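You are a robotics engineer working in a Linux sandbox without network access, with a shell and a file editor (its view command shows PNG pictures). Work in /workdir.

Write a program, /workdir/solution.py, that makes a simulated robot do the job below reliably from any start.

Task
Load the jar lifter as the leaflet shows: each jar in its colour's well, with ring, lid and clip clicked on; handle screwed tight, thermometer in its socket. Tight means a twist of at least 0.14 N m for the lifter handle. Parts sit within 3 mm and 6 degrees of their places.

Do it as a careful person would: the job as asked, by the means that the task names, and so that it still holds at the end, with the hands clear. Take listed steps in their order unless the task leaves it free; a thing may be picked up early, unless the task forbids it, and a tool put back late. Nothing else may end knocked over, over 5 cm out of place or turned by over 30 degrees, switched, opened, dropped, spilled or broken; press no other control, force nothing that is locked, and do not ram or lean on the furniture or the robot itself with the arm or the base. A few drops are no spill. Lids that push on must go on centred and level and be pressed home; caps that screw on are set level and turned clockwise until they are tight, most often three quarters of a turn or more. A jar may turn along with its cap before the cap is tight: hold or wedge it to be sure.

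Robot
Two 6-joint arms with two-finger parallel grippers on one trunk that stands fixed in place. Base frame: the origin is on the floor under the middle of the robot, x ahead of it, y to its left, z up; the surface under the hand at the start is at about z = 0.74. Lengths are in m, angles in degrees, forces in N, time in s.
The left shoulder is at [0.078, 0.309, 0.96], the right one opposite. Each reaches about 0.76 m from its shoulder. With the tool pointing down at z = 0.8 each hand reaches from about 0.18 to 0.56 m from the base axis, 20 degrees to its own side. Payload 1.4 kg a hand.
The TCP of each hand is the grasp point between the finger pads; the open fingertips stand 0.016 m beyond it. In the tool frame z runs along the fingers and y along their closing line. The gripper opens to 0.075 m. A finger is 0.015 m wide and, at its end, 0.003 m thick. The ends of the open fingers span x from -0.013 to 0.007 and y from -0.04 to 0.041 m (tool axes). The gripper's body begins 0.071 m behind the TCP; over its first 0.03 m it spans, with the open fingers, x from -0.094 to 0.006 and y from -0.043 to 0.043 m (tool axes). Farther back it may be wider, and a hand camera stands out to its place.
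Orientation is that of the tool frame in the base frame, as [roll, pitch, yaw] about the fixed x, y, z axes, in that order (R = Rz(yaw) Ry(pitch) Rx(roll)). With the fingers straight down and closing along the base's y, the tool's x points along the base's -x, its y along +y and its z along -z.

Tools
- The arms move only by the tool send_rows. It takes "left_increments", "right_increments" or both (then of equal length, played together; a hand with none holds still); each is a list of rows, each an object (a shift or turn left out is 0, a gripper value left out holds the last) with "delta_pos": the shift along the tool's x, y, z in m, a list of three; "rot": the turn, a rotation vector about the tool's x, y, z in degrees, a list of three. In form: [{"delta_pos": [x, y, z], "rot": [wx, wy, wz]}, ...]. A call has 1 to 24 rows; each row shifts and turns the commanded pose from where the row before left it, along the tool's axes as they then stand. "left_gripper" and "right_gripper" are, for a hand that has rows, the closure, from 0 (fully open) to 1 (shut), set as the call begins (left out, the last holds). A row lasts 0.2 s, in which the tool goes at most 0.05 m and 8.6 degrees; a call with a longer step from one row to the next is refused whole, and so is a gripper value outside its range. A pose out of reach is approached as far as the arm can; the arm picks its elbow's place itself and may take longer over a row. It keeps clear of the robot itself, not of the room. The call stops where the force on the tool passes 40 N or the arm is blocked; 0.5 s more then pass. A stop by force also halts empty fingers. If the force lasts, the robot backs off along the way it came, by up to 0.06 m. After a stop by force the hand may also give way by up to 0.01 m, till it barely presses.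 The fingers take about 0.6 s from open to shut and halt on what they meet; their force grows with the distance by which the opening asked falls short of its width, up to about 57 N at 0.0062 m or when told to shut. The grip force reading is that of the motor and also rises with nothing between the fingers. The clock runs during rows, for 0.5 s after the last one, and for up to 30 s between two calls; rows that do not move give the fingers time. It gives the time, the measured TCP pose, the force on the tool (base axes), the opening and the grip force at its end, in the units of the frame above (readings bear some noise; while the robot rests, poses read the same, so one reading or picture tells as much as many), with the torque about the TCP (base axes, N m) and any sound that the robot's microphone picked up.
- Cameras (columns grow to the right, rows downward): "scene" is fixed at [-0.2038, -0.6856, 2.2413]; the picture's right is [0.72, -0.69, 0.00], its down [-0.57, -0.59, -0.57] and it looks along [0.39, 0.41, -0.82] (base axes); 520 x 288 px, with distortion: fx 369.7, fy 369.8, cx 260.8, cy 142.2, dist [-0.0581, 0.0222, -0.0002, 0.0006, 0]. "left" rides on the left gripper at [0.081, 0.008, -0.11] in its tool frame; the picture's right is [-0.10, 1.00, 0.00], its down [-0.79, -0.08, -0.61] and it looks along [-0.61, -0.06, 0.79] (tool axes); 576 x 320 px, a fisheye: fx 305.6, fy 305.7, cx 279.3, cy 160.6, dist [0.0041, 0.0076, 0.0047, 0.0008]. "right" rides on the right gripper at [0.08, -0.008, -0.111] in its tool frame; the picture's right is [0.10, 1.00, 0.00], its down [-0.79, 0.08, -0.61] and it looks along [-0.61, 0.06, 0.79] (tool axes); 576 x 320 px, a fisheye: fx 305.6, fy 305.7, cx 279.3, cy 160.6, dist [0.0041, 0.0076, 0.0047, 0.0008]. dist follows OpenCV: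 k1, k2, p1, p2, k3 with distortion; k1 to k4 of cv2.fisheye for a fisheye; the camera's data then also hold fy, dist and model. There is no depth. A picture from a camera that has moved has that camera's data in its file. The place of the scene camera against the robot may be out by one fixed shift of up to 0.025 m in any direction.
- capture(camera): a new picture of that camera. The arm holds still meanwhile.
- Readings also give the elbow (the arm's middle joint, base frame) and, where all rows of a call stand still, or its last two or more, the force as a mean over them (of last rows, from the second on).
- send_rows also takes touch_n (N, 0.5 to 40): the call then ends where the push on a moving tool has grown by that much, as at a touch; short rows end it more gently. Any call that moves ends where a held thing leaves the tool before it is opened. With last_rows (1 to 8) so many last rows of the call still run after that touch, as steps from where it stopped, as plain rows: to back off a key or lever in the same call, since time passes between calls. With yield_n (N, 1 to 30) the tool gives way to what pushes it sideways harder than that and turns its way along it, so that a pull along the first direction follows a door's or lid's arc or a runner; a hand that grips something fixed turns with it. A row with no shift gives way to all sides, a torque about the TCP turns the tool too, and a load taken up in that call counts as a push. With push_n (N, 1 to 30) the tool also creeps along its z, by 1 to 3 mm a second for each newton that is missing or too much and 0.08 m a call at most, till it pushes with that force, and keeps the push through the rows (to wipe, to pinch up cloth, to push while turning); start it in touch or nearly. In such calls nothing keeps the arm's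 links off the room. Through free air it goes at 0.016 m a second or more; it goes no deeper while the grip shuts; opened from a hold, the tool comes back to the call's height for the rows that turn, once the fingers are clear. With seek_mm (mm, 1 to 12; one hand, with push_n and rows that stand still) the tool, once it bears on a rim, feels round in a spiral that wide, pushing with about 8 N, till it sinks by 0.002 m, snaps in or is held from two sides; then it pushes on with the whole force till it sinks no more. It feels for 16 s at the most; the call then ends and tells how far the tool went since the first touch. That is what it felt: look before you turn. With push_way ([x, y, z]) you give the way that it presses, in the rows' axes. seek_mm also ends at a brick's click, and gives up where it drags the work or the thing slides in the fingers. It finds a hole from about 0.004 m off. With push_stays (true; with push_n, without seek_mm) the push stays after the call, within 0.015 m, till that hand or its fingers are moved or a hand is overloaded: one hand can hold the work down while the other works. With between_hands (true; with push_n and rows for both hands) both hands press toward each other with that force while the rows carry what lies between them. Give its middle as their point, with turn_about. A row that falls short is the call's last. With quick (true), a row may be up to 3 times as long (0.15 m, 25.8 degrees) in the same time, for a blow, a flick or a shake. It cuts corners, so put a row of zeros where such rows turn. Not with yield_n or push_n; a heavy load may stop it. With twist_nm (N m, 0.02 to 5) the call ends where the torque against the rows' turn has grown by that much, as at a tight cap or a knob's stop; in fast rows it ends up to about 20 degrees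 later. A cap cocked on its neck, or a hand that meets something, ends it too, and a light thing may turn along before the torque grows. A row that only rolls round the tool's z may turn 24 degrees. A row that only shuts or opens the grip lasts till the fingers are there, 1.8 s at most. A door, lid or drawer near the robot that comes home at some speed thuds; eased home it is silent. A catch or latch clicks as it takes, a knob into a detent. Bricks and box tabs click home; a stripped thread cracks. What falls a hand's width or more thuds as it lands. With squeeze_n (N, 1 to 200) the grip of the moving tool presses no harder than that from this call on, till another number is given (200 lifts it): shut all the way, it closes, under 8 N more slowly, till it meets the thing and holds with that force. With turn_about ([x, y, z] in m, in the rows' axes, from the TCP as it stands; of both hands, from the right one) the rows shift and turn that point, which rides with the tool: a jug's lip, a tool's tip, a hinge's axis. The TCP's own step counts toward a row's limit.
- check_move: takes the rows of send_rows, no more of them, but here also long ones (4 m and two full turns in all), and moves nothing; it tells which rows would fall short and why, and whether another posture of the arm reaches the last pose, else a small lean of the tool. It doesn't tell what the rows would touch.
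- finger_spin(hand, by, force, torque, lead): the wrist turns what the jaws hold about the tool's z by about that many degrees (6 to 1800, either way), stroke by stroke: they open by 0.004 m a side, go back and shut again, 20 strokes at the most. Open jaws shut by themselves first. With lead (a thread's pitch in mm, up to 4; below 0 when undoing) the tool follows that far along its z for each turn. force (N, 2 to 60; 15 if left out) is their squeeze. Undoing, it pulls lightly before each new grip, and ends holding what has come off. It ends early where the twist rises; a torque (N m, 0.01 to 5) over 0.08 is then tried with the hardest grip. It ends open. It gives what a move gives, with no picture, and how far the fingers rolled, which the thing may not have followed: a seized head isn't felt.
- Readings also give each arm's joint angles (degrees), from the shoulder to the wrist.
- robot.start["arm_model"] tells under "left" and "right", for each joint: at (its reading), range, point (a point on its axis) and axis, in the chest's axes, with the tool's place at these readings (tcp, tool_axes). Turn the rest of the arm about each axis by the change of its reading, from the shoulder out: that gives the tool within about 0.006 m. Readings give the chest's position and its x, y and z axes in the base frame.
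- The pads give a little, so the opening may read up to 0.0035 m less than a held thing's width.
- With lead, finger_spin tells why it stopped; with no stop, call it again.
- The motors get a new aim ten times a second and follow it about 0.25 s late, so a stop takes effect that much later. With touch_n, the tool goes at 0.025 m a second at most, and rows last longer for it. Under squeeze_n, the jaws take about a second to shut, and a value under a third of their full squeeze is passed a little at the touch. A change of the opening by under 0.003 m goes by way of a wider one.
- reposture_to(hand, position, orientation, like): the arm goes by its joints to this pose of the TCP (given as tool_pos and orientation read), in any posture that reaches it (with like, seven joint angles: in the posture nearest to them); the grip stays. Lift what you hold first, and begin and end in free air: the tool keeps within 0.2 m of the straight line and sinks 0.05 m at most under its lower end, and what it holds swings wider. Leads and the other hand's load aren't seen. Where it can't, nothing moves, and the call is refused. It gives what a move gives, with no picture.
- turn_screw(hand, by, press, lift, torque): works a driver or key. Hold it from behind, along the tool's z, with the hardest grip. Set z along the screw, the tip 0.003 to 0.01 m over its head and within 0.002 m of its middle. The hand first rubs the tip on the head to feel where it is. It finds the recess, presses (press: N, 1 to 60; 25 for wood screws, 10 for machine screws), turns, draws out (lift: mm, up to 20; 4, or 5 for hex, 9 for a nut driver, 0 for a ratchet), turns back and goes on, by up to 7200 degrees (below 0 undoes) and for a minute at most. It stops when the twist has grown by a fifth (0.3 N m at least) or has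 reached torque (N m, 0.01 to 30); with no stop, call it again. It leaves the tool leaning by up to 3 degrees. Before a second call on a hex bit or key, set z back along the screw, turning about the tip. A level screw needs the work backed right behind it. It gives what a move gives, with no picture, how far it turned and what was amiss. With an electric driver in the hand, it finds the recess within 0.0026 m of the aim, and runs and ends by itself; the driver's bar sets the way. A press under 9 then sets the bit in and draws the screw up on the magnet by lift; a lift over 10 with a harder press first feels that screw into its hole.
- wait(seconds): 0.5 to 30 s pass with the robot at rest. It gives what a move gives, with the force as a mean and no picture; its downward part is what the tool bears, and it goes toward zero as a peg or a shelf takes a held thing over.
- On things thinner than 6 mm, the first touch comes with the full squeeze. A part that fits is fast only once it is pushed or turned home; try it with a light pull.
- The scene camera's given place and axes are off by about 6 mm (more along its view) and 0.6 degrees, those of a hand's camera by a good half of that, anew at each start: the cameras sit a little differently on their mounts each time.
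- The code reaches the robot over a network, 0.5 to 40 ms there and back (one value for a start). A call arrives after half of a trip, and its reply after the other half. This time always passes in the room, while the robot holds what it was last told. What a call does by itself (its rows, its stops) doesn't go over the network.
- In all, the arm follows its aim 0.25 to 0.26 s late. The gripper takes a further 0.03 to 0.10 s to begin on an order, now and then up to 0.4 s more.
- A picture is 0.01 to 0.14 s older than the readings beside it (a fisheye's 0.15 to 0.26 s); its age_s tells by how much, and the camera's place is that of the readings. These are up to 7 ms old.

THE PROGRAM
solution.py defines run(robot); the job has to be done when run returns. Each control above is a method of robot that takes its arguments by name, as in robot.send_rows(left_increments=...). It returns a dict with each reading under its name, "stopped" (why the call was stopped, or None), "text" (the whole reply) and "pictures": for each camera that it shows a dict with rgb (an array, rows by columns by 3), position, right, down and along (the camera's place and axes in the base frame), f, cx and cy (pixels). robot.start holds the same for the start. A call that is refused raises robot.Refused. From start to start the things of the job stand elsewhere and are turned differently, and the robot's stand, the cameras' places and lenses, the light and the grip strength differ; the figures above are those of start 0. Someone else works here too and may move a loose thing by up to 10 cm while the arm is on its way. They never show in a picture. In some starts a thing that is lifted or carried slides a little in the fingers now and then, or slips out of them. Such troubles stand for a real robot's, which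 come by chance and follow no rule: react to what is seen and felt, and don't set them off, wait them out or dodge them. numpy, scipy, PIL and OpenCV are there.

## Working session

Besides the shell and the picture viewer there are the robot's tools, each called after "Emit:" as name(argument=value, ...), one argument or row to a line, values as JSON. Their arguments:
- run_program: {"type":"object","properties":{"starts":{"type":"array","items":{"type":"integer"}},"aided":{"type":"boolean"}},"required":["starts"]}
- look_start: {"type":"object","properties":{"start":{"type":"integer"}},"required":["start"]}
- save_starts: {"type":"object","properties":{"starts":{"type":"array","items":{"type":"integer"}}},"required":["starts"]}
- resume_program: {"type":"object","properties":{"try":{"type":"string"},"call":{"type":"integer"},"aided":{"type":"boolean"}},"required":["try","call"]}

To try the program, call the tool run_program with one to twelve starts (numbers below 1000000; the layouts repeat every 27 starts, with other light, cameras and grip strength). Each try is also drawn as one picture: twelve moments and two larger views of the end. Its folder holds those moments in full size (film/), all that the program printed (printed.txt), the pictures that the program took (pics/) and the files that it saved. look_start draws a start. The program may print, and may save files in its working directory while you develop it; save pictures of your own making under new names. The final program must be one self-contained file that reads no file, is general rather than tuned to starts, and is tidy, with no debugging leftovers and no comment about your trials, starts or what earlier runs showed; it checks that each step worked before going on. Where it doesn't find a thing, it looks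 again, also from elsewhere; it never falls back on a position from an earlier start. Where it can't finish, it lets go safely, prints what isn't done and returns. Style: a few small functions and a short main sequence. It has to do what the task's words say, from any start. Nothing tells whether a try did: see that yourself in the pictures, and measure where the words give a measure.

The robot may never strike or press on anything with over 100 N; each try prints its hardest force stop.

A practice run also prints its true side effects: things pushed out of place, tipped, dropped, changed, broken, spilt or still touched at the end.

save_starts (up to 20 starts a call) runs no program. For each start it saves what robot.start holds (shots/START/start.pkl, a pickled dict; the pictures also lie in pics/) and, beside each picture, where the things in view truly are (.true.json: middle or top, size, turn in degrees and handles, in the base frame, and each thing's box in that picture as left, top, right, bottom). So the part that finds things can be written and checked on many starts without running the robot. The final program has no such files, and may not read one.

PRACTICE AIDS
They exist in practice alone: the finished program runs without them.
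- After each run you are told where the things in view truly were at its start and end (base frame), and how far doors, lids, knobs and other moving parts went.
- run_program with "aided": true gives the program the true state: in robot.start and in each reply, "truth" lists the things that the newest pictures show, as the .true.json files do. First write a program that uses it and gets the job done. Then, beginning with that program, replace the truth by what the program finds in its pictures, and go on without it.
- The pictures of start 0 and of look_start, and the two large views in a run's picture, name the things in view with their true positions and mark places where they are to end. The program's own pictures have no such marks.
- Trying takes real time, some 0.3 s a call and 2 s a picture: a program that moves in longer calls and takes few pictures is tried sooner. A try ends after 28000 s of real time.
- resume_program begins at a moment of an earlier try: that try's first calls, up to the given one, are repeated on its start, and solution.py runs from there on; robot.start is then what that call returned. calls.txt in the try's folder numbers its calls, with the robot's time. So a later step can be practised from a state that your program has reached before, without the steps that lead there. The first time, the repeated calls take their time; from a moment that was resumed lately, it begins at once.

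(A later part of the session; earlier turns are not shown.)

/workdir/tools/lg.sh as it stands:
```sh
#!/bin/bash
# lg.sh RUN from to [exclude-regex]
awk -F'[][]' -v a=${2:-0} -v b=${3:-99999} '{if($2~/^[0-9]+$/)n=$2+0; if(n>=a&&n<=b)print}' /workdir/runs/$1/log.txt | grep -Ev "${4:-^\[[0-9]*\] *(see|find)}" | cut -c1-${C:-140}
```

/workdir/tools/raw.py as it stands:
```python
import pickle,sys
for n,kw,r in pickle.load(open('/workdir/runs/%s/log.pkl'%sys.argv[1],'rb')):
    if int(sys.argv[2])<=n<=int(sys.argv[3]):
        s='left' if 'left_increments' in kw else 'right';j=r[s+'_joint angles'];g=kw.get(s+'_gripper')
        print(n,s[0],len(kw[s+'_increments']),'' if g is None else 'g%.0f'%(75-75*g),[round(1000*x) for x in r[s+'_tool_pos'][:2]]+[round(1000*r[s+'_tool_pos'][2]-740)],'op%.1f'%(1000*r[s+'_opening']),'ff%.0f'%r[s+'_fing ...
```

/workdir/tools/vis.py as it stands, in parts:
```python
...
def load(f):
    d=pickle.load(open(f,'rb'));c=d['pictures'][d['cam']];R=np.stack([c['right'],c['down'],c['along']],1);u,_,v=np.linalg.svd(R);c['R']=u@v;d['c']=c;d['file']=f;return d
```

```bash
cd /workdir && C=150 tools/lg.sh 030_start98 1089 1124 'see . (ring|lid|lifter|board|block|plum|apri|goos|ther)'; python3 tools/raw.py 030_start98 1096 1112; echo; C=150 tools/lg.sh 030_start98 807 860 'see . (ring|lifter|board|block|plum|apri|goos|clip)'
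```

```text
[1089]  see L clip1 T m0.79 c0.70 s1.00 z1.1 [-0.1 0.0 -0.1 0.1 -0.2] err[-2.0 2.4 -0.8] at[299 -53 99] t0/1.3 y-95
[1089] < release T
[1089] SEATED [clip/apri] [0.0 0.0 0.0 -0.0 -0.0 0.0]
[1089] < fill T
[1089] > fill [clip/plum]
[1089] > pick clip0 <L w20 lean45 c1.3> 0
[1094]  see L clip0 T m0.69 c0.66 s0.98 z1.3 [-0.2 -0.1 0.0 -0.0 0.0] err[-1.9 1.7 -0.0] at[622 27 19] t0/0.0 y-91
[1096]  see L clip0 T m0.67 c0.67 s1.00 z0.6 [-0.1 -0.0 0.0 0.0 0.0] err[-1.9 1.6 -0.0] at[622 27 19] t0/0.0 y-91
[1098]  see L clip0 T m0.62 c0.67 s0.98 z0.7 [-0.1 0.1 0.0 -0.0 0.0] err[-2.1 1.7 0.0] at[622 27 19] t0/0.0 y-91
[1098] AT [0.6 -0.6 0.6 -0.0 0.0 0.0] q [-29 69 -39 -66 19 25] cant0 droop [4.4 2.1 0.8 0.2 -0.6 -0.1]
[1101]  see L clip0 T m0.64 c0.81 s0.86 z0.5 [-0.7 0.1 -0.5 0.0 0.4] err[-1.3 1.4 0.4] at[619 29 54] t1/1.4 y-91
[1101] > put_down L 
[1104]  see L clip0 T m0.67 c0.53 s0.86 z0.4 [-0.0 -0.1 -0.0 0.3 0.1] err[-2.8 3.0 0.5] at[505 -59 55] t0/0.2 y-159
[1105] > release L [502 -58 0] .. L
[1109]  see L clip0 F m0.26 c0.24 s1.00 z3.3 [0.0 0.0 0.0 0.0 0.0] err[-34.4 84.9 10.0] at[536 -143 9] t90/0.0 y-159
[1111]  see L clip0 F m0.22 c0.13 s1.00 z4.4 [0.0 0.0 0.0 0.0 0.0] err[-34.4 84.9 10.0] at[536 -143 9] t90/0.0 y-159
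[1111] < release F
[1112]  see L clip0 F m0.30 c0.26 s1.00 z5.0 [0.0 0.0 0.0 0.0 0.0] err[-34.4 84.9 10.0] at[536 -143 9] t90/0.0 y-159
[1112] find clip0 F 0.44 
[1112] SETBACK put_down the clip is not where it was
[1119] > pick clip0 <R w15 lean10 c0.3> 2
[1123]  see R clip0 F m0.05 c0.00 s1.00 z0.6 [0.0 0.0 0.0 0.0 0.0] err[-34.4 84.9 10.0] at[536 -143 9] t90/0.0 y-159
[1123] find clip0 F 0.43 
[1123] SETBACK pick the clip is not where it was
1097 l 7  [618, 32, 32] op33.0 ff0 F [-2, 0, 1] T [2, 3, 1] [29.1, 68.9, 50.7, 23.8, 109.4, 24.8] 
1099 l 7 g0 [619, 32, 32] op20.8 ff52 F [0, -1, 1] T [1, 7, 4] [29.1, 68.7, 51.2, 23.1, 109.5, 24.6] 
1100 l 12  [618, 34, 68] op20.8 ff52 F [1, 0, -1] T [2, -1, 4] [29.0, 66.2, 47.3, 30.6, 109.4, 24.7] 
1102 r 3  [197, -509, 258] op0.0 ff40 F [-1, 1, -1] T [-3, 4, 3] [-56.4, 3.6, 96.6, 78.5, 91.3, 3.0] 
1103 l 15  [502, -44, 69] op20.8 ff52 F [3, -1, -1] T [-1, 1, 3] [32.1, 51.9, 75.2, 18.3, 64.3, -23.6] 
1105 l 15  [502, -46, 38] op20.8 ff52 F [-1, 0, 0] T [2, 0, -1] [32.2, 55.0, 77.4, 12.5, 64.2, -23.5] 
1106 l 3  [501, -44, 37] op20.8 ff52 F [0, 0, -1] T [1, -1, 2] [32.2, 55.0, 77.3, 13.0, 64.3, -23.6] 
1107 l 7 g32 [501, -44, 37] op31.7 ff0 F [0, 0, 0] T [2, 4, 3] [32.2, 55.0, 77.4, 13.0, 64.3, -23.6] 
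1108 l 8  [502, -42, 67] op31.7 ff0 F [0, -1, -1] T [0, -2, 2] [31.9, 51.8, 76.0, 17.6, 64.1, -24.0] 
1110 l 8  [491, -12, 101] op31.7 ff0 F [1, -1, -1] T [-3, -1, 2] [29.5, 43.2, 83.4, 19.5, 62.7, -25.9] 

[807]  see R thermometer T m0.68 c0.61 s0.57 z1.0 [0.7 0.8 4.4 2.5 -0.4] err[-1.6 0.6 1.7] at[288 -244 55] t83/85.3 y-4
[807] > rake lid2
[807] SHOVE R r742 c675 [-90.0 -1.6] tilt68
[812]  see R thermometer T m0.62 c0.24 s0.56 z1.6 [-1.3 -1.0 -0.4 0.1 -0.3] err[-5.1 -0.2 -1.7] at[767 -301 107] t28/27.3 y105
[814]  see R thermometer T m0.60 c0.28 s0.55 z1.0 [-1.5 -1.0 -0.3 -0.1 0.1] err[-5.7 -1.4 -1.5] at[808 -293 75] t29/27.6 y105
[821] AT [-0.3 -0.3 -0.3 0.0 0.8 -0.2] q [-1 71 -41 -98 14 29] cant24 droop [1.4 -2.5 -0.7 0.6 -0.6 -0.0]
[845] > put_down R None
[849]  see R thermometer T m0.73 c0.71 s0.56 z1.2 [-1.0 -0.0 0.5 -0.2 0.1] err[-3.0 1.8 6.4] at[294 -382 41] t79/81.0 y10
[850] > release R [282 -316 3] .. R
[854] JOLT m0.63 R thermometer T m0.80 c0.84 s0.86 z0.9 [1.9 1.4 -0.2 3.0 0.0] err[-0.3 0.9 -3.6] at[295 -377 12] t82/84.9 y8
[856]  see R thermometer T m0.75 c0.95 s0.84 z1.5 [-0.1 -0.0 0.2 -0.5 0.0] err[-0.5 0.9 -2.9] at[295 -377 12] t82/84.4 y8
[856] < release T
[857]  see R thermometer T m0.81 c0.95 s0.84 z1.0 [0.2 -0.6 -3.2 -1.8 -0.3] err[-0.4 0.5 -4.0] at[295 -377 12] t82/82.6 y8
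[857] > survey 
```

```bash
cd /workdir && cat tools/see.py; Z=330 python3 tools/see.py 030_start98 1104:clip 1109: 1111:; python3 - <<'EOF'
import pickle,gzip
for n in (1104,1109,1111):
    d=pickle.load(gzip.open('/workdir/runs/030_start98/snap%04d.pkl'%n))
    print(n,[(t['name'][-8:],t['centre'],t['yaw'],t['tilt']) for t in d['truth'] if abs(t['centre'][0]-.52)<.12 and abs(t['centre'][1]+.08)<.15])
EOF
```

```text
# see.py RUN n:kind[,kind] ...   (n: alone = whole picture)  -> view/a.png
from core import *
ims=[];Z=int(os.environ.get('Z',330))
for arg in sys.argv[1:]:
    if ':' not in arg: run=arg;continue
    n,kinds=arg.split(':');n=str(min(k for k in snaps(run) if k>=int(n)));w,a,p,T=snap(run,int(n))
    if not kinds:
        im=cv2.resize(p.data['rgb'][::-1,::-1,::-1],(2*Z,Z),interpolation=cv2.INTER_CUBIC);cv2.putText(im,n,(2,12),0,0.42,(0,255,255),1);ims+=[im[:,:Z],im[:,Z:]];continue
    for k in kinds.split(','):
        th=min([t for t in w.things if t.kind==k or k=='jar' and t.kind in FRUITS],key=lambda t:size(spot(t.pose())-spot(a.pose()))+1e3*(t is a.body))
        m=Match(p,th);ims.append(draw(m,zoom=Z,text=n));b=th.pose()
        if m.edge>.36: m.accept()
        print(n,'e%.2f c%.2f s%.2f'%(m.edge,m.colour,m.seen),terr(th,T),'moved',step_between(b,th.pose()))
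mont(ims,'view/a.png',min(len(ims),1980//Z))
1104 e0.70 c0.54 s0.86 err[-2.8  3.1  0.5] at[505 -59  55] t0/0.1 y-159 moved [-0.0 -0.1 -0.0  0.1  0.1 -0.1]
1104 [('ing clip', [0.505, -0.059, 0.795], -159.0, 0)]
1109 [('ing clip', [0.536, -0.143, 0.749], -159.0, 90)]
1111 [('ing clip', [0.536, -0.143, 0.749], -159.0, 90)]
```

View /workdir/view/a.png

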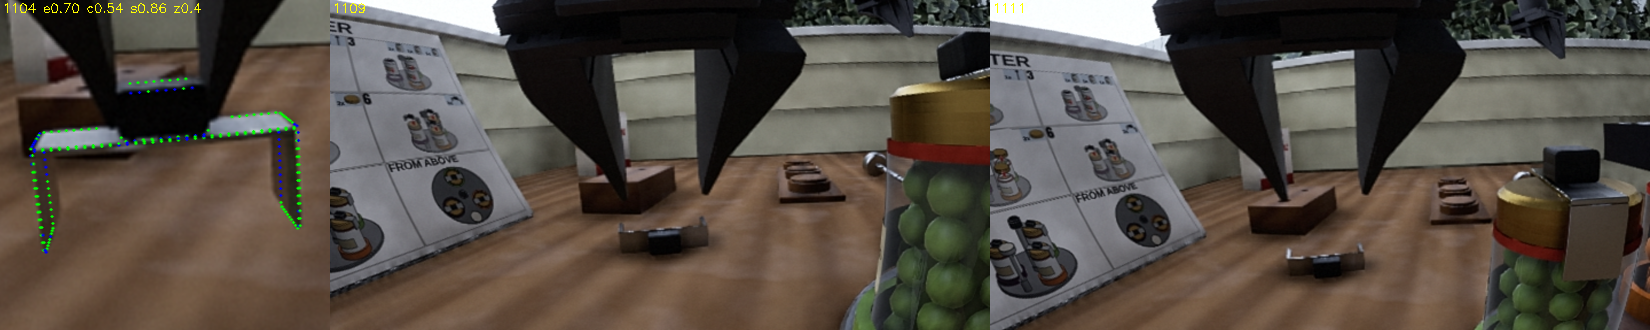

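```bash
cd /workdir && grep -nE 'SETBACK|> (pick|haul|insert|fill|put_down|survey)|FIND|HOME|INSPECT|find apri' runs/030_start99/log.txt | awk -F'[][]' '$2<680' | cut -d: -f2- | cut -c1-130
```

```text
[38] > survey 
[62] find apricot jar T 0.68 err[0.3 1.4 0.5] at[314 383 41] t0/0.0 y30
[62] > fill [handle/lift]
[62] > haul lifter [-174.2 -11.0 0.0] ()
[62] > haul lifter [-174.2 -11.0 0.0] ()
[62] > haul lifter [-174.2 -11.0 0.0] ()
[62] > haul lifter [-174.2 -11.0 0.0] ()
[101] > survey 
[128] find apricot jar T 0.67 err[0.6 0.1 0.5] at[314 383 41] t0/0.0 y30
[165] > survey 
[192] find apricot jar T 0.68 err[-0.2 -0.1 0.5] at[314 383 41] t0/0.0 y30
[192] > pick handle <L w14 lean119 c3.4> 0
[211] > put_down L 
[224] > pick handle <R w32 lean49 c1.4> 2
[238] > insert R [handle/lift]
[278] HOME T [-0.9 1.0 5.7 0.0 0.0 -161.4] Fz [1.8 -0.3 -0.2 -4.4] 
[455] INSPECT T [-0.0 -0.2 0.7 -0.1 0.0 -0.0]
[455] > fill [gooseberry jar/lift]
[455] > pick gooseberry jar <L w56 lean10 c2.6> 2
[469] > insert L [gooseberry jar/lift]
[489] HOME T [1.3 -0.8 1.3 -0.4 -0.6 65.7] Fz [-1.0 0.9] 
[495] > fill [apricot jar/lift]
[495] > pick apricot jar <L w56 lean0 c0.5> 2
[502] find apricot jar F 0.46 
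[502] SETBACK pick the apricot jar is not where it was
[510] > pick apricot jar <L w56 lean0 c0.5> 2
[513] find apricot jar F 0.45 
[513] SETBACK pick the apricot jar is not where it was
[521] > pick apricot jar <L w56 lean0 c0.5> 2
[524] find apricot jar F 0.41 
[524] SETBACK pick the apricot jar is not where it was
[532] > pick apricot jar <L w56 lean0 c0.5> 2
[535] find apricot jar F 0.46 
[535] SETBACK pick the apricot jar is not where it was
[543] > pick apricot jar <L w56 lean0 c0.5> 2
[546] find apricot jar T 0.53 err[-1.5 2.2 0.5] at[278 333 41] t0/0.0 y32
[546] SETBACK pick the apricot jar is not where it was
[554] > pick apricot jar <L w56 lean0 c0.5> 2
[566] > insert L [apricot jar/lift]
[590] HOME T [-0.5 -1.6 0.7 0.2 0.1 -60.2] Fz [-0.5 2.6] 
[596] > fill [plum jar/lift]
[596] > pick plum jar <L w56 lean40 c0.8> 2
[624] > insert L [plum jar/lift]
[638] HOME T [0.4 -1.5 -0.4 -0.2 -0.0 59.6] Fz [2.4 3.7] 
[650] INSPECT T [0.8 -0.6 1.1 -0.2 -0.1 -0.0]
[650] > fill [ring/goos]
[650] > pick ring1 <L w56 lean15 c0.6> 2
[667] > insert L [ring/goos]
```

```bash
cd /workdir && C=150 tools/lg.sh 030_start99 638 1300 'NOPE' | grep -E 'plum|> (pick|insert|observe|release|inspect)|HOME' | awk '{k=$0; sub(/.*at\[/,"",k); if($0!~/see/ || k!=last) print; if($0~/see/) last=k}' | head -60
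```

```text
[638] HOME T [0.4 -1.5 -0.4 -0.2 -0.0 59.6] Fz [2.4 3.7] 
[638] > release L [422 169 12] .. L
[642]  see L plum jar T m0.53 c0.21 s0.69 z3.3 [-0.1 -0.0 -8.2 -0.1 0.2] err[-1.5 -0.3 -7.7] at[424 169 53] t0/0.2 y-56
[644] > inspect L [plum jar/lift] plum jar
[644] > observe L [422.2 168.6 28.0] (lifter plum jar)
[648]  see L plum jar T m0.61 c0.15 s0.85 z0.8 [0.9 -0.7 1.5 -0.3 -0.3] err[-1.2 -0.8 1.9] at[424 169 53] t0/0.5 y-56
[650]  see L plum jar T m0.62 c0.31 s0.79 z1.3 [-0.1 0.0 -0.4 0.1 0.2] err[-1.0 -0.8 1.6] at[424 169 53] t0/0.3 y-56
[650] SEATED [plum jar/lift] [0.0 0.0 0.0 -0.0 -0.0 -0.0]
[650] > pick ring1 <L w56 lean15 c0.6> 2
[667] > insert L [ring/goos]
[692] HOME T [0.2 1.0 2.4 0.0 -0.3 131.5] Fz [1.8 5.1] 
[692] > release L [516 115 84] .. L
[698] > pick ring2 <R w56 lean30 c0.5> 2
[716] > insert R [ring/apri]
[736] HOME T [-1.8 0.2 1.4 1.0 0.5 126.2] Fz [2.3 4.0] 
[736] > release R [424 61 84] .. R
[742] > fill [ring/plum]
[742] > pick ring0 <L w56 lean30 c0.6> 2
[769] > insert L [ring/plum]
[773]  see L plum jar T m0.65 c0.63 s0.78 z2.3 [0.9 -0.9 0.1 0.0 0.0] err[-1.0 -1.4 0.5] at[424 169 53] t0/0.0 y-56
[785]  see L plum jar T m0.60 c0.47 s0.70 z1.0 [0.0 -0.0 0.0 0.0 0.0] err[-1.0 -1.6 0.6] at[424 169 53] t0/0.1 y-56
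[792] HOME T [-0.9 -0.7 1.3 0.7 0.1 83.8] Fz [6.2 4.9] 
[792] > release L [423 167 84] .. L
[798] SEATED [ring/plum] [0.0 -0.0 0.0 0.0 0.0 0.0]
[798] > pick lid0 <R w53 lean0 c0.3> 0
[817] > release R [286 -170 0] .. R
[824] > pick lid0 <L w53 lean20 c0.8> 2
[851] > insert L [lid/goos]
[869] HOME T [-1.1 0.4 -1.3 0.2 0.2 -41.7] Fz [1.4 5.7 10.4 14.0] 
[869] > release L [516 115 88] .. L
[875] > pick lid1 <R w53 lean20 c0.6> 2
[889] > insert R [lid/apri]
[914] HOME T [-1.2 -1.5 -2.1 0.6 0.6 131.6] Fz [2.2 5.5 10.1 13.7] 
[914] > release R [424 62 88] .. R
[920] > fill [lid/plum]
[920] > pick lid2 <R w53 lean45 c2.1> 0
[952] > release R [333 221 0] .. R
[959] > pick lid2 <L w53 lean-5 c0.5> 2
[972] > insert L [lid/plum]
[975]  see L plum jar T m0.62 c0.00 s0.41 z2.5 [-0.4 0.0 0.0 0.0 0.0] err[-0.3 -0.4 0.6] at[423 168 53] t0/0.1 y-56
[993] HOME T [-0.7 -0.0 -0.3 0.4 -0.4 149.9] Fz [0.4 4.2 8.2 12.2] 
[993] > release L [422 168 88] .. L
[999] SEATED [lid/plum] [-0.0 0.0 0.0 0.0 0.0 0.0]
[999] > pick clip1 <L w20 lean20 c0.8> 2
[1016] > insert L [clip/goos]
[1021] > observe R [515.6 115.8 103.0] (lifter gooseberry jar clip1)
[1044] HOME T [-1.6 0.6 -2.1 -0.0 -0.2 179.7] Fz [0.6 6.1] snap
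[1044] > release L [516 115 80] .. R
[1050] > pick clip0 <L w15 lean15 c0.6> 2
[1071] > insert L [clip/apri]
[1091] HOME T [-1.3 -0.4 -1.0 0.2 0.0 179.5] Fz [1.9 6.2] snap
[1091] > release L [424 61 80] .. L
[1097] > fill [clip/plum]
[1097] > pick clip2 <L w20 lean35 c1.5> 2
[1117] > insert L [clip/plum]
[1125] > observe R [422.5 167.9 103.1] (lifter plum jar clip2)
[1144]  see L plum jar T m0.68 c0.20 s0.24 z1.7 [0.2 -0.2 0.0 0.0 0.0] err[-0.6 -0.3 0.6] at[423 168 53] t0/0.2 y-56
[1162] HOME F [-5.1 4.2 -6.5 -2.7 1.5 -179.5] Fz [0.8 5.5 11.1 15.7 20.3] 
[1164]  see L plum jar None m0.24 c0.19 s0.41 z0.5 [0.0 0.0 0.0 0.0 0.0] err[16.7 -8.5 -19.3] at[406 176 73] t3/0.2 y-56
[1167]  see L plum jar None m0.27 c0.16 s0.42 z0.1 [0.0 0.0 0.0 0.0 0.0] err[23.7 -9.6 -25.3] at[399 177 79] t4/0.2 y-56
```

```bash
cd /workdir && C=150 tools/lg.sh 030_start99 1117 1200 'see . (ring|lid|board|block|apri|goos|ther)'; python3 tools/raw.py 030_start99 1146 1166|cut -c1-110; Z=330 python3 tools/see.py 030_start99 1144: 1153: 1164: 1165: 1189: 1280:
```

```text
[1117]  see L clip2 T m0.70 c0.80 s0.80 z0.6 [0.5 0.4 -0.1 -0.1 0.4] err[-1.1 -0.4 0.3] at[614 297 56] t1/1.4 y-56
[1117] > insert L [clip/plum]
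[1124]  see L clip2 T m0.72 c0.81 s0.80 z0.5 [-0.1 0.0 -0.0 0.0 0.7] err[-2.0 -0.4 0.7] at[426 164 148] t0/0.7 y-90
[1125] > observe R [422.5 167.9 103.1] (lifter plum jar clip2)
[1131]  see R lifter T m0.75 c0.68 s0.63 z1.4 [-0.1 0.3 -0.0 0.0 -0.0] err[-1.0 -0.5 0.0] at[454 116 21] t0/0.0 y-90
[1131]  see R plum jar T m0.65 c0.19 s0.42 z0.4 [0.1 -0.0 0.0 -0.0 0.0] err[-0.6 0.2 0.6] at[423 168 53] t0/0.1 y-56
[1131]  see R clip2 T m0.71 c0.74 s0.87 z2.2 [-1.2 0.6 -1.3 0.0 0.0] err[-2.4 -0.8 0.1] at[425 169 128] t1/0.2 y-90
[1137]  see R lifter T m0.75 c1.00 s0.19 z0.9 [0.1 -0.1 0.0 -0.0 -0.0] err[-0.5 -0.7 0.0] at[454 116 21] t0/0.0 y-90
[1137]  see R plum jar None m0.79 c0.59 s0.14 z1.4 [0.0 0.0 0.0 0.0 0.0] err[-0.2 0.1 0.6] at[423 168 53] t0/0.1 y-56
[1137]  see R clip2 T m0.67 c0.44 s0.70 z2.1 [0.6 0.5 -0.8 0.1 0.2] err[-0.7 -1.4 1.3] at[424 170 126] t1/0.4 y-90
[1137] < observe T
[1138]  see L lifter T m0.61 c0.58 s0.18 z3.4 [-0.2 0.0 0.0 0.0 -0.0] err[-1.0 -0.6 0.0] at[454 116 21] t0/0.0 y-90
[1138]  see L plum jar T m0.69 c0.30 s0.23 z1.0 [-0.1 -0.2 0.0 0.0 -0.0] err[-0.8 -0.1 0.6] at[423 168 53] t0/0.1 y-56
[1138]  see L clip2 T m0.71 c0.74 s0.80 z0.5 [-0.0 0.0 0.0 0.1 0.0] err[-1.8 -0.6 -0.4] at[424 170 126] t1/0.7 y-90
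[1139]  see R lifter T m0.74 c1.00 s0.19 z0.6 [0.1 0.0 0.0 -0.0 0.0] err[-0.9 -0.7 0.0] at[454 116 21] t0/0.0 y-90
[1139]  see R plum jar None m0.76 c0.61 s0.14 z1.8 [0.0 0.0 0.0 0.0 0.0] err[-0.7 -0.1 0.6] at[423 168 53] t0/0.1 y-56
[1139] JOLT m0.56 R clip2 T m0.65 c0.41 s0.65 z0.7 [1.3 -0.1 1.5 0.1 0.9] err[-0.1 -0.7 1.2] at[424 170 126] t1/1.6 y-90
[1144]  see L lifter T m0.69 c0.61 s0.16 z1.0 [-0.0 -0.1 -0.0 0.0 0.0] err[-0.9 -0.8 0.0] at[454 116 21] t0/0.0 y-90
[1144]  see L plum jar T m0.68 c0.20 s0.24 z1.7 [0.2 -0.2 0.0 0.0 0.0] err[-0.6 -0.3 0.6] at[423 168 53] t0/0.2 y-56
[1144]  see L clip2 T m0.65 c0.73 s0.80 z3.7 [-0.9 -0.0 -1.2 -0.7 -0.0] err[-0.8 -0.2 -0.0] at[424 168 126] t1/2.0 y-88
[1145]  see R lifter T m0.72 c0.97 s0.20 z0.3 [0.1 -0.0 0.0 -0.0 0.0] err[-0.6 -1.0 0.0] at[454 116 21] t0/0.0 y-90
[1145]  see R plum jar None m0.77 c0.63 s0.15 z1.4 [0.0 0.0 0.0 0.0 0.0] err[-0.4 -0.4 0.7] at[423 168 53] t0/0.2 y-56
[1145]  see R clip2 T m0.59 c0.31 s0.62 z1.1 [0.0 -0.0 0.1 0.0 -0.3] err[-0.9 -0.2 0.1] at[424 168 126] t1/1.8 y-88
[1150]  see L lifter None m0.68 c0.55 s0.15 z0.7 [0.0 0.0 0.0 0.0 0.0] err[-0.6 -1.0 0.0] at[454 116 21] t0/0.0 y-90
[1150]  see L plum jar T m0.68 c0.29 s0.22 z0.7 [-0.0 -0.1 0.0 0.0 0.0] err[-0.4 -0.5 0.7] at[423 168 53] t0/0.2 y-56
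[1150]  see L clip2 T m0.67 c0.69 s0.80 z1.1 [-0.1 0.0 -0.1 0.1 0.1] err[-0.7 -0.5 -0.5] at[425 168 127] t1/1.4 y-89
[1151]  see R lifter T m0.74 c1.00 s0.21 z0.7 [0.1 -0.0 0.0 -0.0 0.0] err[-0.4 -1.2 0.0] at[454 116 21] t0/0.0 y-90
[1151]  see R plum jar None m0.82 c0.61 s0.14 z1.2 [0.0 0.0 0.0 0.0 0.0] err[-0.3 -0.5 0.7] at[423 168 53] t0/0.2 y-56
[1151]  see R clip2 T m0.63 c0.44 s0.58 z0.3 [-0.0 -0.0 -0.0 0.0 0.0] err[-0.6 -0.5 -0.5] at[425 168 127] t1/1.4 y-89
[1155] AIM [1.3 -0.5 27.5 -1.6 -1.7 -178.5] calls 12
[1157]  see R lifter T m0.75 c1.00 s0.21 z0.6 [0.1 0.0 0.0 -0.0 0.0] err[-0.3 -1.1 0.0] at[454 116 21] t0/0.0 y-90
[1157]  see R plum jar None m0.82 c0.61 s0.14 z1.5 [0.0 0.0 0.0 0.0 0.0] err[-0.2 -0.5 0.7] at[423 168 53] t0/0.2 y-56
[1157]  see R clip2 T m0.67 c0.31 s0.71 z1.6 [-0.5 -0.1 -0.5 0.0 -0.1] err[-1.3 1.8 -1.5] at[423 168 116] t1/2.6 y-89
[1162] HOME F [-5.1 4.2 -6.5 -2.7 1.5 -179.5] Fz [0.8 5.5 11.1 15.7 20.3] 
[1163]  !! ['heard: snap']
[1164]  see L lifter T m0.69 c0.58 s0.36 z0.5 [-0.1 0.0 0.0 -0.0 0.0] err[-0.4 -1.1 0.0] at[454 116 21] t0/0.0 y-90
[1164]  see L plum jar None m0.24 c0.19 s0.41 z0.5 [0.0 0.0 0.0 0.0 0.0] err[16.7 -8.5 -19.3] at[406 176 73] t3/0.2 y-56
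[1164]  see L clip2 T m0.69 c0.74 s0.79 z0.6 [-0.1 0.0 -0.0 0.1 -0.1] err[-0.9 -0.8 -0.4] at[407 175 118] t3/4.5 y-90
[1165]  see R lifter T m0.77 c0.99 s0.23 z1.0 [0.1 -0.1 0.0 -0.0 0.0] err[-0.3 -1.1 0.0] at[454 116 21] t0/0.0 y-90
[1165]  see R plum jar None m0.42 c0.39 s0.14 z0.4 [0.0 0.0 0.0 0.0 0.0] err[16.8 -8.5 -19.3] at[406 176 73] t3/0.2 y-56
[1165]  see R clip2 T m0.59 c0.25 s0.88 z0.7 [0.1 0.0 -0.1 0.0 -0.2] err[-1.8 -0.8 -0.5] at[408 175 118] t3/4.3 y-90
[1167]  see L lifter T m0.67 c0.60 s0.38 z1.3 [-0.1 -0.1 0.0 -0.0 0.0] err[-0.4 -1.2 0.0] at[454 116 21] t0/0.0 y-90
[1167]  see L plum jar None m0.27 c0.16 s0.42 z0.1 [0.0 0.0 0.0 0.0 0.0] err[23.7 -9.6 -25.3] at[399 177 79] t4/0.2 y-56
[1167]  see L clip2 T m0.70 c0.72 s0.80 z0.4 [-0.0 0.0 0.0 0.1 -0.0] err[-1.5 -1.0 0.3] at[402 176 124] t4/5.8 y-90
[1168]  see R lifter T m0.77 c0.97 s0.23 z0.5 [0.1 0.0 0.0 -0.0 0.0] err[-0.3 -1.2 0.0] at[454 116 21] t0/0.0 y-90
[1168]  see R plum jar None m0.13 c0.14 s0.14 z0.0 [0.0 0.0 0.0 0.0 0.0] err[23.7 -9.6 -25.3] at[399 177 79] t4/0.2 y-56
[1168]  see R clip2 T m0.52 c0.10 s0.90 z1.0 [0.2 0.0 0.1 -0.0 -0.2] err[-1.3 -0.9 0.4] at[402 176 124] t4/5.6 y-90
[1173]  see L lifter T m0.66 c0.60 s0.18 z1.0 [0.0 0.1 0.0 0.0 -0.0] err[-0.3 -1.1 0.0] at[454 116 21] t0/0.0 y-90
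[1173]  see L plum jar None m0.22 c0.06 s0.24 z0.4 [0.0 0.0 0.0 0.0 0.0] err[-1.3 2.5 -26.3] at[424 165 80] t0/0.2 y-56
[1173]  see L clip2 T m0.69 c0.65 s0.80 z0.4 [-0.0 0.0 -0.0 0.0 0.0] err[-1.6 -0.2 0.1] at[424 165 125] t0/1.4 y-90
[1174]  see R lifter T m0.75 c0.97 s0.23 z0.1 [0.0 0.0 0.0 -0.0 0.0] err[-0.3 -1.0 0.0] at[454 116 21] t0/0.0 y-90
[1174]  see R plum jar None m0.39 c0.62 s0.14 z1.0 [0.0 0.0 0.0 0.0 0.0] err[-1.3 2.5 -26.3] at[424 165 80] t0/0.2 y-56
[1174]  see R clip2 T m0.56 c0.28 s0.76 z1.3 [0.2 -0.1 -0.3 0.0 -0.1] err[-1.4 -0.3 -0.1] at[424 165 125] t0/1.3 y-90
[1179]  see L lifter T m0.69 c0.66 s0.15 z0.7 [-0.1 -0.0 0.0 -0.0 0.0] err[-0.4 -1.0 0.0] at[454 116 21] t0/0.0 y-90
[1179]  see L plum jar None m0.19 c0.12 s0.23 z0.6 [0.0 0.0 0.0 0.0 0.0] err[-3.3 1.6 -28.3] at[426 166 82] t1/0.2 y-54
[1179]  see L clip2 T m0.71 c0.68 s0.80 z0.4 [0.0 0.0 -0.0 0.0 -0.0] err[-1.2 -1.0 -0.4] at[425 167 127] t1/0.9 y-88
[1180]  see R lifter T m0.78 c1.00 s0.23 z0.2 [0.0 0.0 0.0 -0.0 0.0] err[-0.4 -1.0 0.0] at[454 116 21] t0/0.0 y-90
[1180]  see R plum jar None m0.47 c0.58 s0.14 z0.8 [0.0 0.0 0.0 0.0 0.0] err[-3.3 1.6 -28.3] at[426 166 82] t1/0.2 y-54
[1180]  see R clip2 T m0.65 c0.44 s0.65 z0.8 [0.0 0.0 0.1 -0.0 -0.1] err[-1.1 -1.0 -0.3] at[425 167 127] t1/0.8 y-88
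[1184] AIM [1.0 -1.2 27.7 -1.2 -1.1 -177.5] calls 13
[1186]  see R lifter T m0.79 c0.99 s0.24 z0.4 [-0.1 0.0 0.0 0.0 0.0] err[-0.4 -1.0 0.0] at[454 116 21] t0/0.0 y-90
[1186]  see R plum jar None m0.47 c0.67 s0.14 z1.1 [0.0 0.0 0.0 0.0 0.0] err[0.6 0.5 -19.3] at[422 167 73] t1/0.2 y-54
[1186] JOLT m0.56 R clip2 T m0.67 c0.31 s0.86 z1.4 [-2.6 0.2 -0.4 0.0 0.6] err[-3.3 1.1 -0.7] at[423 168 118] t1/2.5 y-88
[1187] HOME T [15.0 -7.9 14.7 4.6 -2.1 -179.8] Fz [4.6] snap
[1187] > release L [423 167 80] .. R
[1191]  see R lifter T m0.78 c1.00 s0.25 z0.4 [-0.0 -0.0 0.0 0.0 0.0] err[-0.4 -1.0 0.0] at[454 116 21] t0/0.0 y-90
[1191]  see R clip2 F m0.41 c0.05 s0.86 z0.8 [0.0 0.0 0.0 0.0 0.0] err[-23.3 10.5 -15.8] at[446 157 115] t0/0.2 y-93
[1193]  see R lifter T m0.78 c1.00 s0.25 z0.3 [0.0 -0.0 -0.0 0.0 0.0] err[-0.4 -1.1 0.0] at[454 116 21] t0/0.0 y-90
[1193]  see R clip2 F m0.39 c0.00 s0.86 z0.8 [0.0 0.0 0.0 0.0 0.0] err[-23.3 10.5 -15.8] at[446 157 115] t0/0.2 y-93
[1193] < release F
[1193] SEATED [clip/plum] [0.0 -0.0 0.0 0.0 0.0 -0.0]
[1193] < fill T
[1193] > fill [thermometer/lift]
[1193] > pick thermometer <R w38 lean77 c0.2> 0
1146 l 3  [417, 173, 142] op20.8 ff60 F [0, 0, -1] T [0, -1, 0] [22.5, 11.0, 117.8, 22.5, 102.3, 21.5] 
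1147 l 3  [418, 173, 143] op20.8 ff60 F [0, 0, -1] T [0, 3, -1] [22.6, 11.0, 117.8, 22.2, 102.2, 21.2] 
1148 l 3  [419, 173, 143] op20.8 ff60 F [0, 0, 0] T [0, 4, 0] [22.6, 11.0, 117.8, 21.9, 102.2, 20.3] 
1149 l 3  [419, 173, 143] op20.8 ff60 F [1, -1, 0] T [-1, -5, 2] [22.6, 11.0, 117.8, 21.9, 102.2, 20.5] 
1152 l 3  [419, 172, 143] op20.8 ff61 F [0, 0, -1] T [0, -1, -3] [22.6, 11.0, 117.8, 22.0, 102.2, 20.6] 
1153 l 3  [419, 172, 143] op20.8 ff60 F [1, -1, 0] T [4, 1, 0] [22.6, 11.0, 117.8, 21.9, 102.2, 20.8] 
1154 l 3  [419, 172, 143] op20.8 ff60 F [1, 0, 0] T [0, 7, 1] [22.6, 11.0, 117.8, 21.9, 102.2, 21.1] 
1155 l 3  [419, 172, 143] op20.8 ff59 F [-1, 0, 0] T [-2, 1, -2] [22.6, 11.0, 117.8, 21.9, 102.2, 20.7] 
1156 l 8  [417, 174, 132] op20.8 ff60 F [-1, 0, 0] T [0, -1, 2] [22.4, 12.8, 117.7, 22.0, 102.0, 20.7] 
1158 l 16  [419, 172, 115] op20.8 ff60 F [1, 0, 1] T [-1, 0, 3] [23.2, 14.0, 121.7, 14.5, 103.1, 19.6] 
1159 l 5  [418, 172, 113] op20.8 ff60 F [1, 1, 6] T [-10, 1, -2] [23.2, 14.0, 121.8, 14.7, 103.0, 19.5] 
1160 l 5  [417, 172, 113] op20.8 ff60 F [0, 1, 11] T [-16, -8, -3] [23.2, 14.1, 121.8, 15.0, 103.0, 19.6] 
1161 l 5  [415, 173, 112] op20.8 ff60 F [-1, 2, 16] T [-15, -13, 0] [23.2, 14.2, 121.6, 15.7, 103.1, 19.7] 
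1162 l 5  [412, 175, 110] op20.8 ff60 F [0, 1, 20] T [-9, -13, 2] [23.1, 14.2, 122.0, 15.9, 103.1, 19.7] 
1163 l 23  [403, 180, 136] op20.8 ff60 F [0, 0, -4] T [-2, 3, 1] [22.9, 10.9, 118.6, 25.1, 102.8, 19.7] snap
1166 l 8  [398, 180, 143] op20.8 ff60 F [0, 0, -4] T [-1, -1, 0] [22.9, 10.3, 117.1, 28.7, 102.4, 19.6] Traceback (most recent call last):
  File "/workdir/tools/see.py", line 6, in <module>
    n,kinds=arg.split(':');n=str(min(k for k in snaps(run) if k>=int(n)));w,a,p,T=snap(run,int(n))
                                 ~~~^^^^^^^^^^^^^^^^^^^^^^^^^^^^^^^^^^^^
ValueError: min() iterable argument is empty
```

View /workdir/view/a.png

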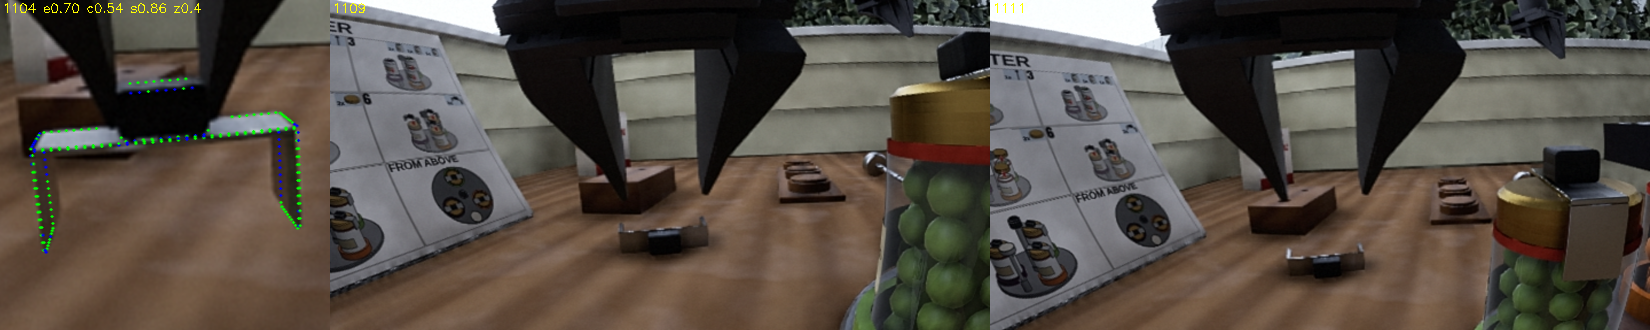

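```bash
cd /workdir && for d in runs/028_* runs/030_*; do awk '/> insert/{k=$5} /HOME/&&k~/clip/{print}' $d/log.txt; done | sed 's/^\[[0-9]*\] HOME //' | awk '{print}' | sed 's/ [-0-9.]*\] Fz/] /' | paste - - | cut -c1-170; grep -nE 'SETBACK|> (pick|haul|put_down|survey|rake)|FIND|SHOVE|INSPECT' runs/030_start95/log.txt | cut -d: -f2- | cut -c1-130 | head -50
```

```text
T [-0.0 2.3 -0.4 0.5 -0.1]  [1.0] snap	T [-3.8 1.8 -6.3 0.4 1.1]  [0.9 5.1 11.4 16.3 21.9] snap
T [-3.8 0.5 -2.5 0.9 0.7]  [7.6 5.0 5.5] snap	T [-1.3 -2.2 -1.4 -0.5 -1.0]  [1.2] snap
T [-1.3 -3.1 -1.4 -1.0 -1.2]  [0.8] snap	T [-1.7 0.4 -1.9 0.4 -0.3]  [3.7] snap
T [2.5 1.1 -0.3 -0.4 0.4]  [0.5] snap	T [-2.5 0.6 -2.2 0.8 -0.2]  [1.0 6.5] snap
T [-0.6 0.5 -1.1 -0.2 0.2]  [2.2] snap	T [-1.9 0.6 -1.9 -0.1 -0.3]  [1.4 6.2] snap
T [-0.8 0.0 -0.8 -0.9 -0.7]  [1.5] snap	T [-0.5 0.1 -2.8 0.7 -0.2]  [1.2 6.0] snap
T [-0.5 1.1 -1.7 -0.5 1.0]  [1.4] snap	T [-0.7 1.0 -2.7 -1.0 0.1]  [1.1 4.7] snap
T [-0.9 -1.8 0.5 -0.1 0.8]  [2.5] snap	T [0.7 1.7 -1.3 0.3 0.1]  [1.0] snap
T [-2.0 -0.8 -2.6 -0.2 -0.6]  [1.4 3.6] snap	T [-0.5 0.0 -0.8 0.5 -0.0]  [1.9] snap
T [-2.3 -2.4 -1.8 0.8 0.4]  [0.7 4.5] snap	T [0.1 -0.7 -2.4 -0.1 -0.3]  [2.2 5.5] snap
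T [-1.1 -0.9 -1.5 1.1 -0.5]  [0.9 4.1] snap	T [-0.6 -0.2 -3.0 -0.1 0.7]  [1.2 3.6] snap
T [-3.7 -0.2 -1.5 -1.1 0.3]  [2.3 4.6] snap	T [0.9 1.6 -2.7 -0.4 0.3]  [2.3 5.4] snap
T [0.2 -0.3 -2.3 0.1 0.2]  [0.7 5.1] snap	T [0.9 1.8 -1.1 0.6 -0.1]  [4.3] snap
T [-1.3 0.2 -2.4 0.2 0.2]  [0.9 5.8] snap	T [-2.5 0.2 -1.8 0.4 0.3]  [1.5 6.8] snap
T [0.6 1.5 -1.4 0.5 -0.1]  [1.2] snap	T [1.5 2.9 -1.1 0.7 -0.1]  [2.4] snap
T [-0.1 -1.0 -3.6 -1.4 0.9]  [7.1 4.6 9.6 13.0] snap	F [0.4 0.8 -7.4 -1.4 0.5]  [0.3 5.6 10.5 15.5 22.0] 
T [-4.9 1.0 -2.3 1.7 0.3]  [-0.0 2.7] snap	T [-1.7 -2.5 -1.5 -0.1 0.2]  [0.9 3.4] snap
T [-2.0 -0.5 -2.7 -0.9 0.7]  [1.8 6.3] snap	T [0.7 -0.3 -2.3 0.1 0.2]  [1.6 4.4] snap
T [0.4 -1.1 -1.5 -0.2 -0.3]  [2.3 5.2] snap	T [-2.9 3.2 -2.9 -0.1 0.2]  [0.6 6.9] snap
T [0.4 2.1 -1.3 -0.3 -0.6]  [5.7] snap	T [-0.5 0.4 -0.2 0.0 -0.1]  [0.6] snap
T [0.3 0.7 -2.2 -0.5 -0.1]  [1.5 6.2] snap	T [-0.4 1.0 -0.8 -0.1 -0.0]  [-0.4] snap
T [-0.7 0.6 -0.4 -0.5 0.0]  [2.7] snap	T [1.2 0.0 -1.6 -0.8 0.7]  [1.0 6.4] snap
T [1.0 0.8 -1.7 -0.8 0.5]  [2.0 5.8] snap	T [-1.6 0.6 -2.1 -0.0 -0.2]  [0.6 6.1] snap
T [-1.3 -0.4 -1.0 0.2 0.0]  [1.9 6.2] snap	F [-5.1 4.2 -6.5 -2.7 1.5]  [0.8 5.5 11.1 15.7 20.3] 
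T [15.0 -7.9 14.7 4.6 -2.1]  [4.6] snap	
[38] > survey 
[64] > haul lifter [-66.6 8.8 0.0] ()
[101] > survey 
[127] > pick handle <L w14 lean-49 c0.5> 0
[144] > put_down L 
[156] > pick handle <R w32 lean49 c1.5> 2
[365] INSPECT F [0.1 -0.1 -4.3 -0.1 -0.1 0.0]
[365] SETBACK tighten the handle doesn't get tight
[399] INSPECT T [-0.1 0.5 1.0 -0.2 0.1 0.0]
[399] > pick gooseberry jar <L w56 lean25 c0.5> 0
[420] > put_down L 
[435] > pick gooseberry jar <L w56 lean-5 c0.4> 2
[479] > pick plum jar <L w56 lean40 c0.8> 2
[518] > pick apricot jar <L w56 lean-10 c0.3> 2
[555] > pick ring1 <R w56 lean15 c0.3> 2
[602] > pick ring2 <R w56 lean-5 c0.3> 2
[648] > pick ring0 <R w56 lean-10 c0.3> 2
[683] > pick lid1 <R w53 lean15 c0.5> 2
[728] > pick lid0 <L w53 lean-5 c0.8> 2
[789] > pick lid2 <R w53 lean45 c1.4> 2
[796] SETBACK pick the lid is not where it was
[805] > rake lid2
[805] SHOVE L r858 c12485 [-43.9 32.9] tilt65
[805] SHOVE R r858 c7676 [-54.7 1.7] tilt64
[813] > rake lid2
[813] SHOVE L r858 c12486 [-43.6 33.2] tilt65
[813] SHOVE R r858 c7681 [-53.1 12.7] tilt64
[821] > rake lid2
[821] SHOVE L r858 c12484 [-44.5 32.3] tilt65
[821] SHOVE R r858 c7676 [-55.0 0.3] tilt64
[829] > rake lid2
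[829] SHOVE L r858 c12485 [-43.6 33.1] tilt65
[829] SHOVE R r858 c7675 [-55.0 0.1] tilt65
[837] > rake lid2
[837] SHOVE L r858 c12498 [-48.3 26.2] tilt65
[837] SHOVE R r858 c7675 [-54.4 5.1] tilt64
[845] > rake lid2
[845] SHOVE L r858 c12491 [-43.5 33.2] tilt65
[845] SHOVE R r858 c7673 [-54.7 4.8] tilt64
[853] > rake lid2
[853] SHOVE L r858 c12493 [-43.6 33.3] tilt65
[853] SHOVE R r858 c7676 [-54.3 -5.7] tilt65
[861] > rake lid2
[861] SHOVE L r858 c12484 [-43.9 33.1] tilt65
[861] SHOVE R r858 c7676 [-54.2 5.8] tilt64
```

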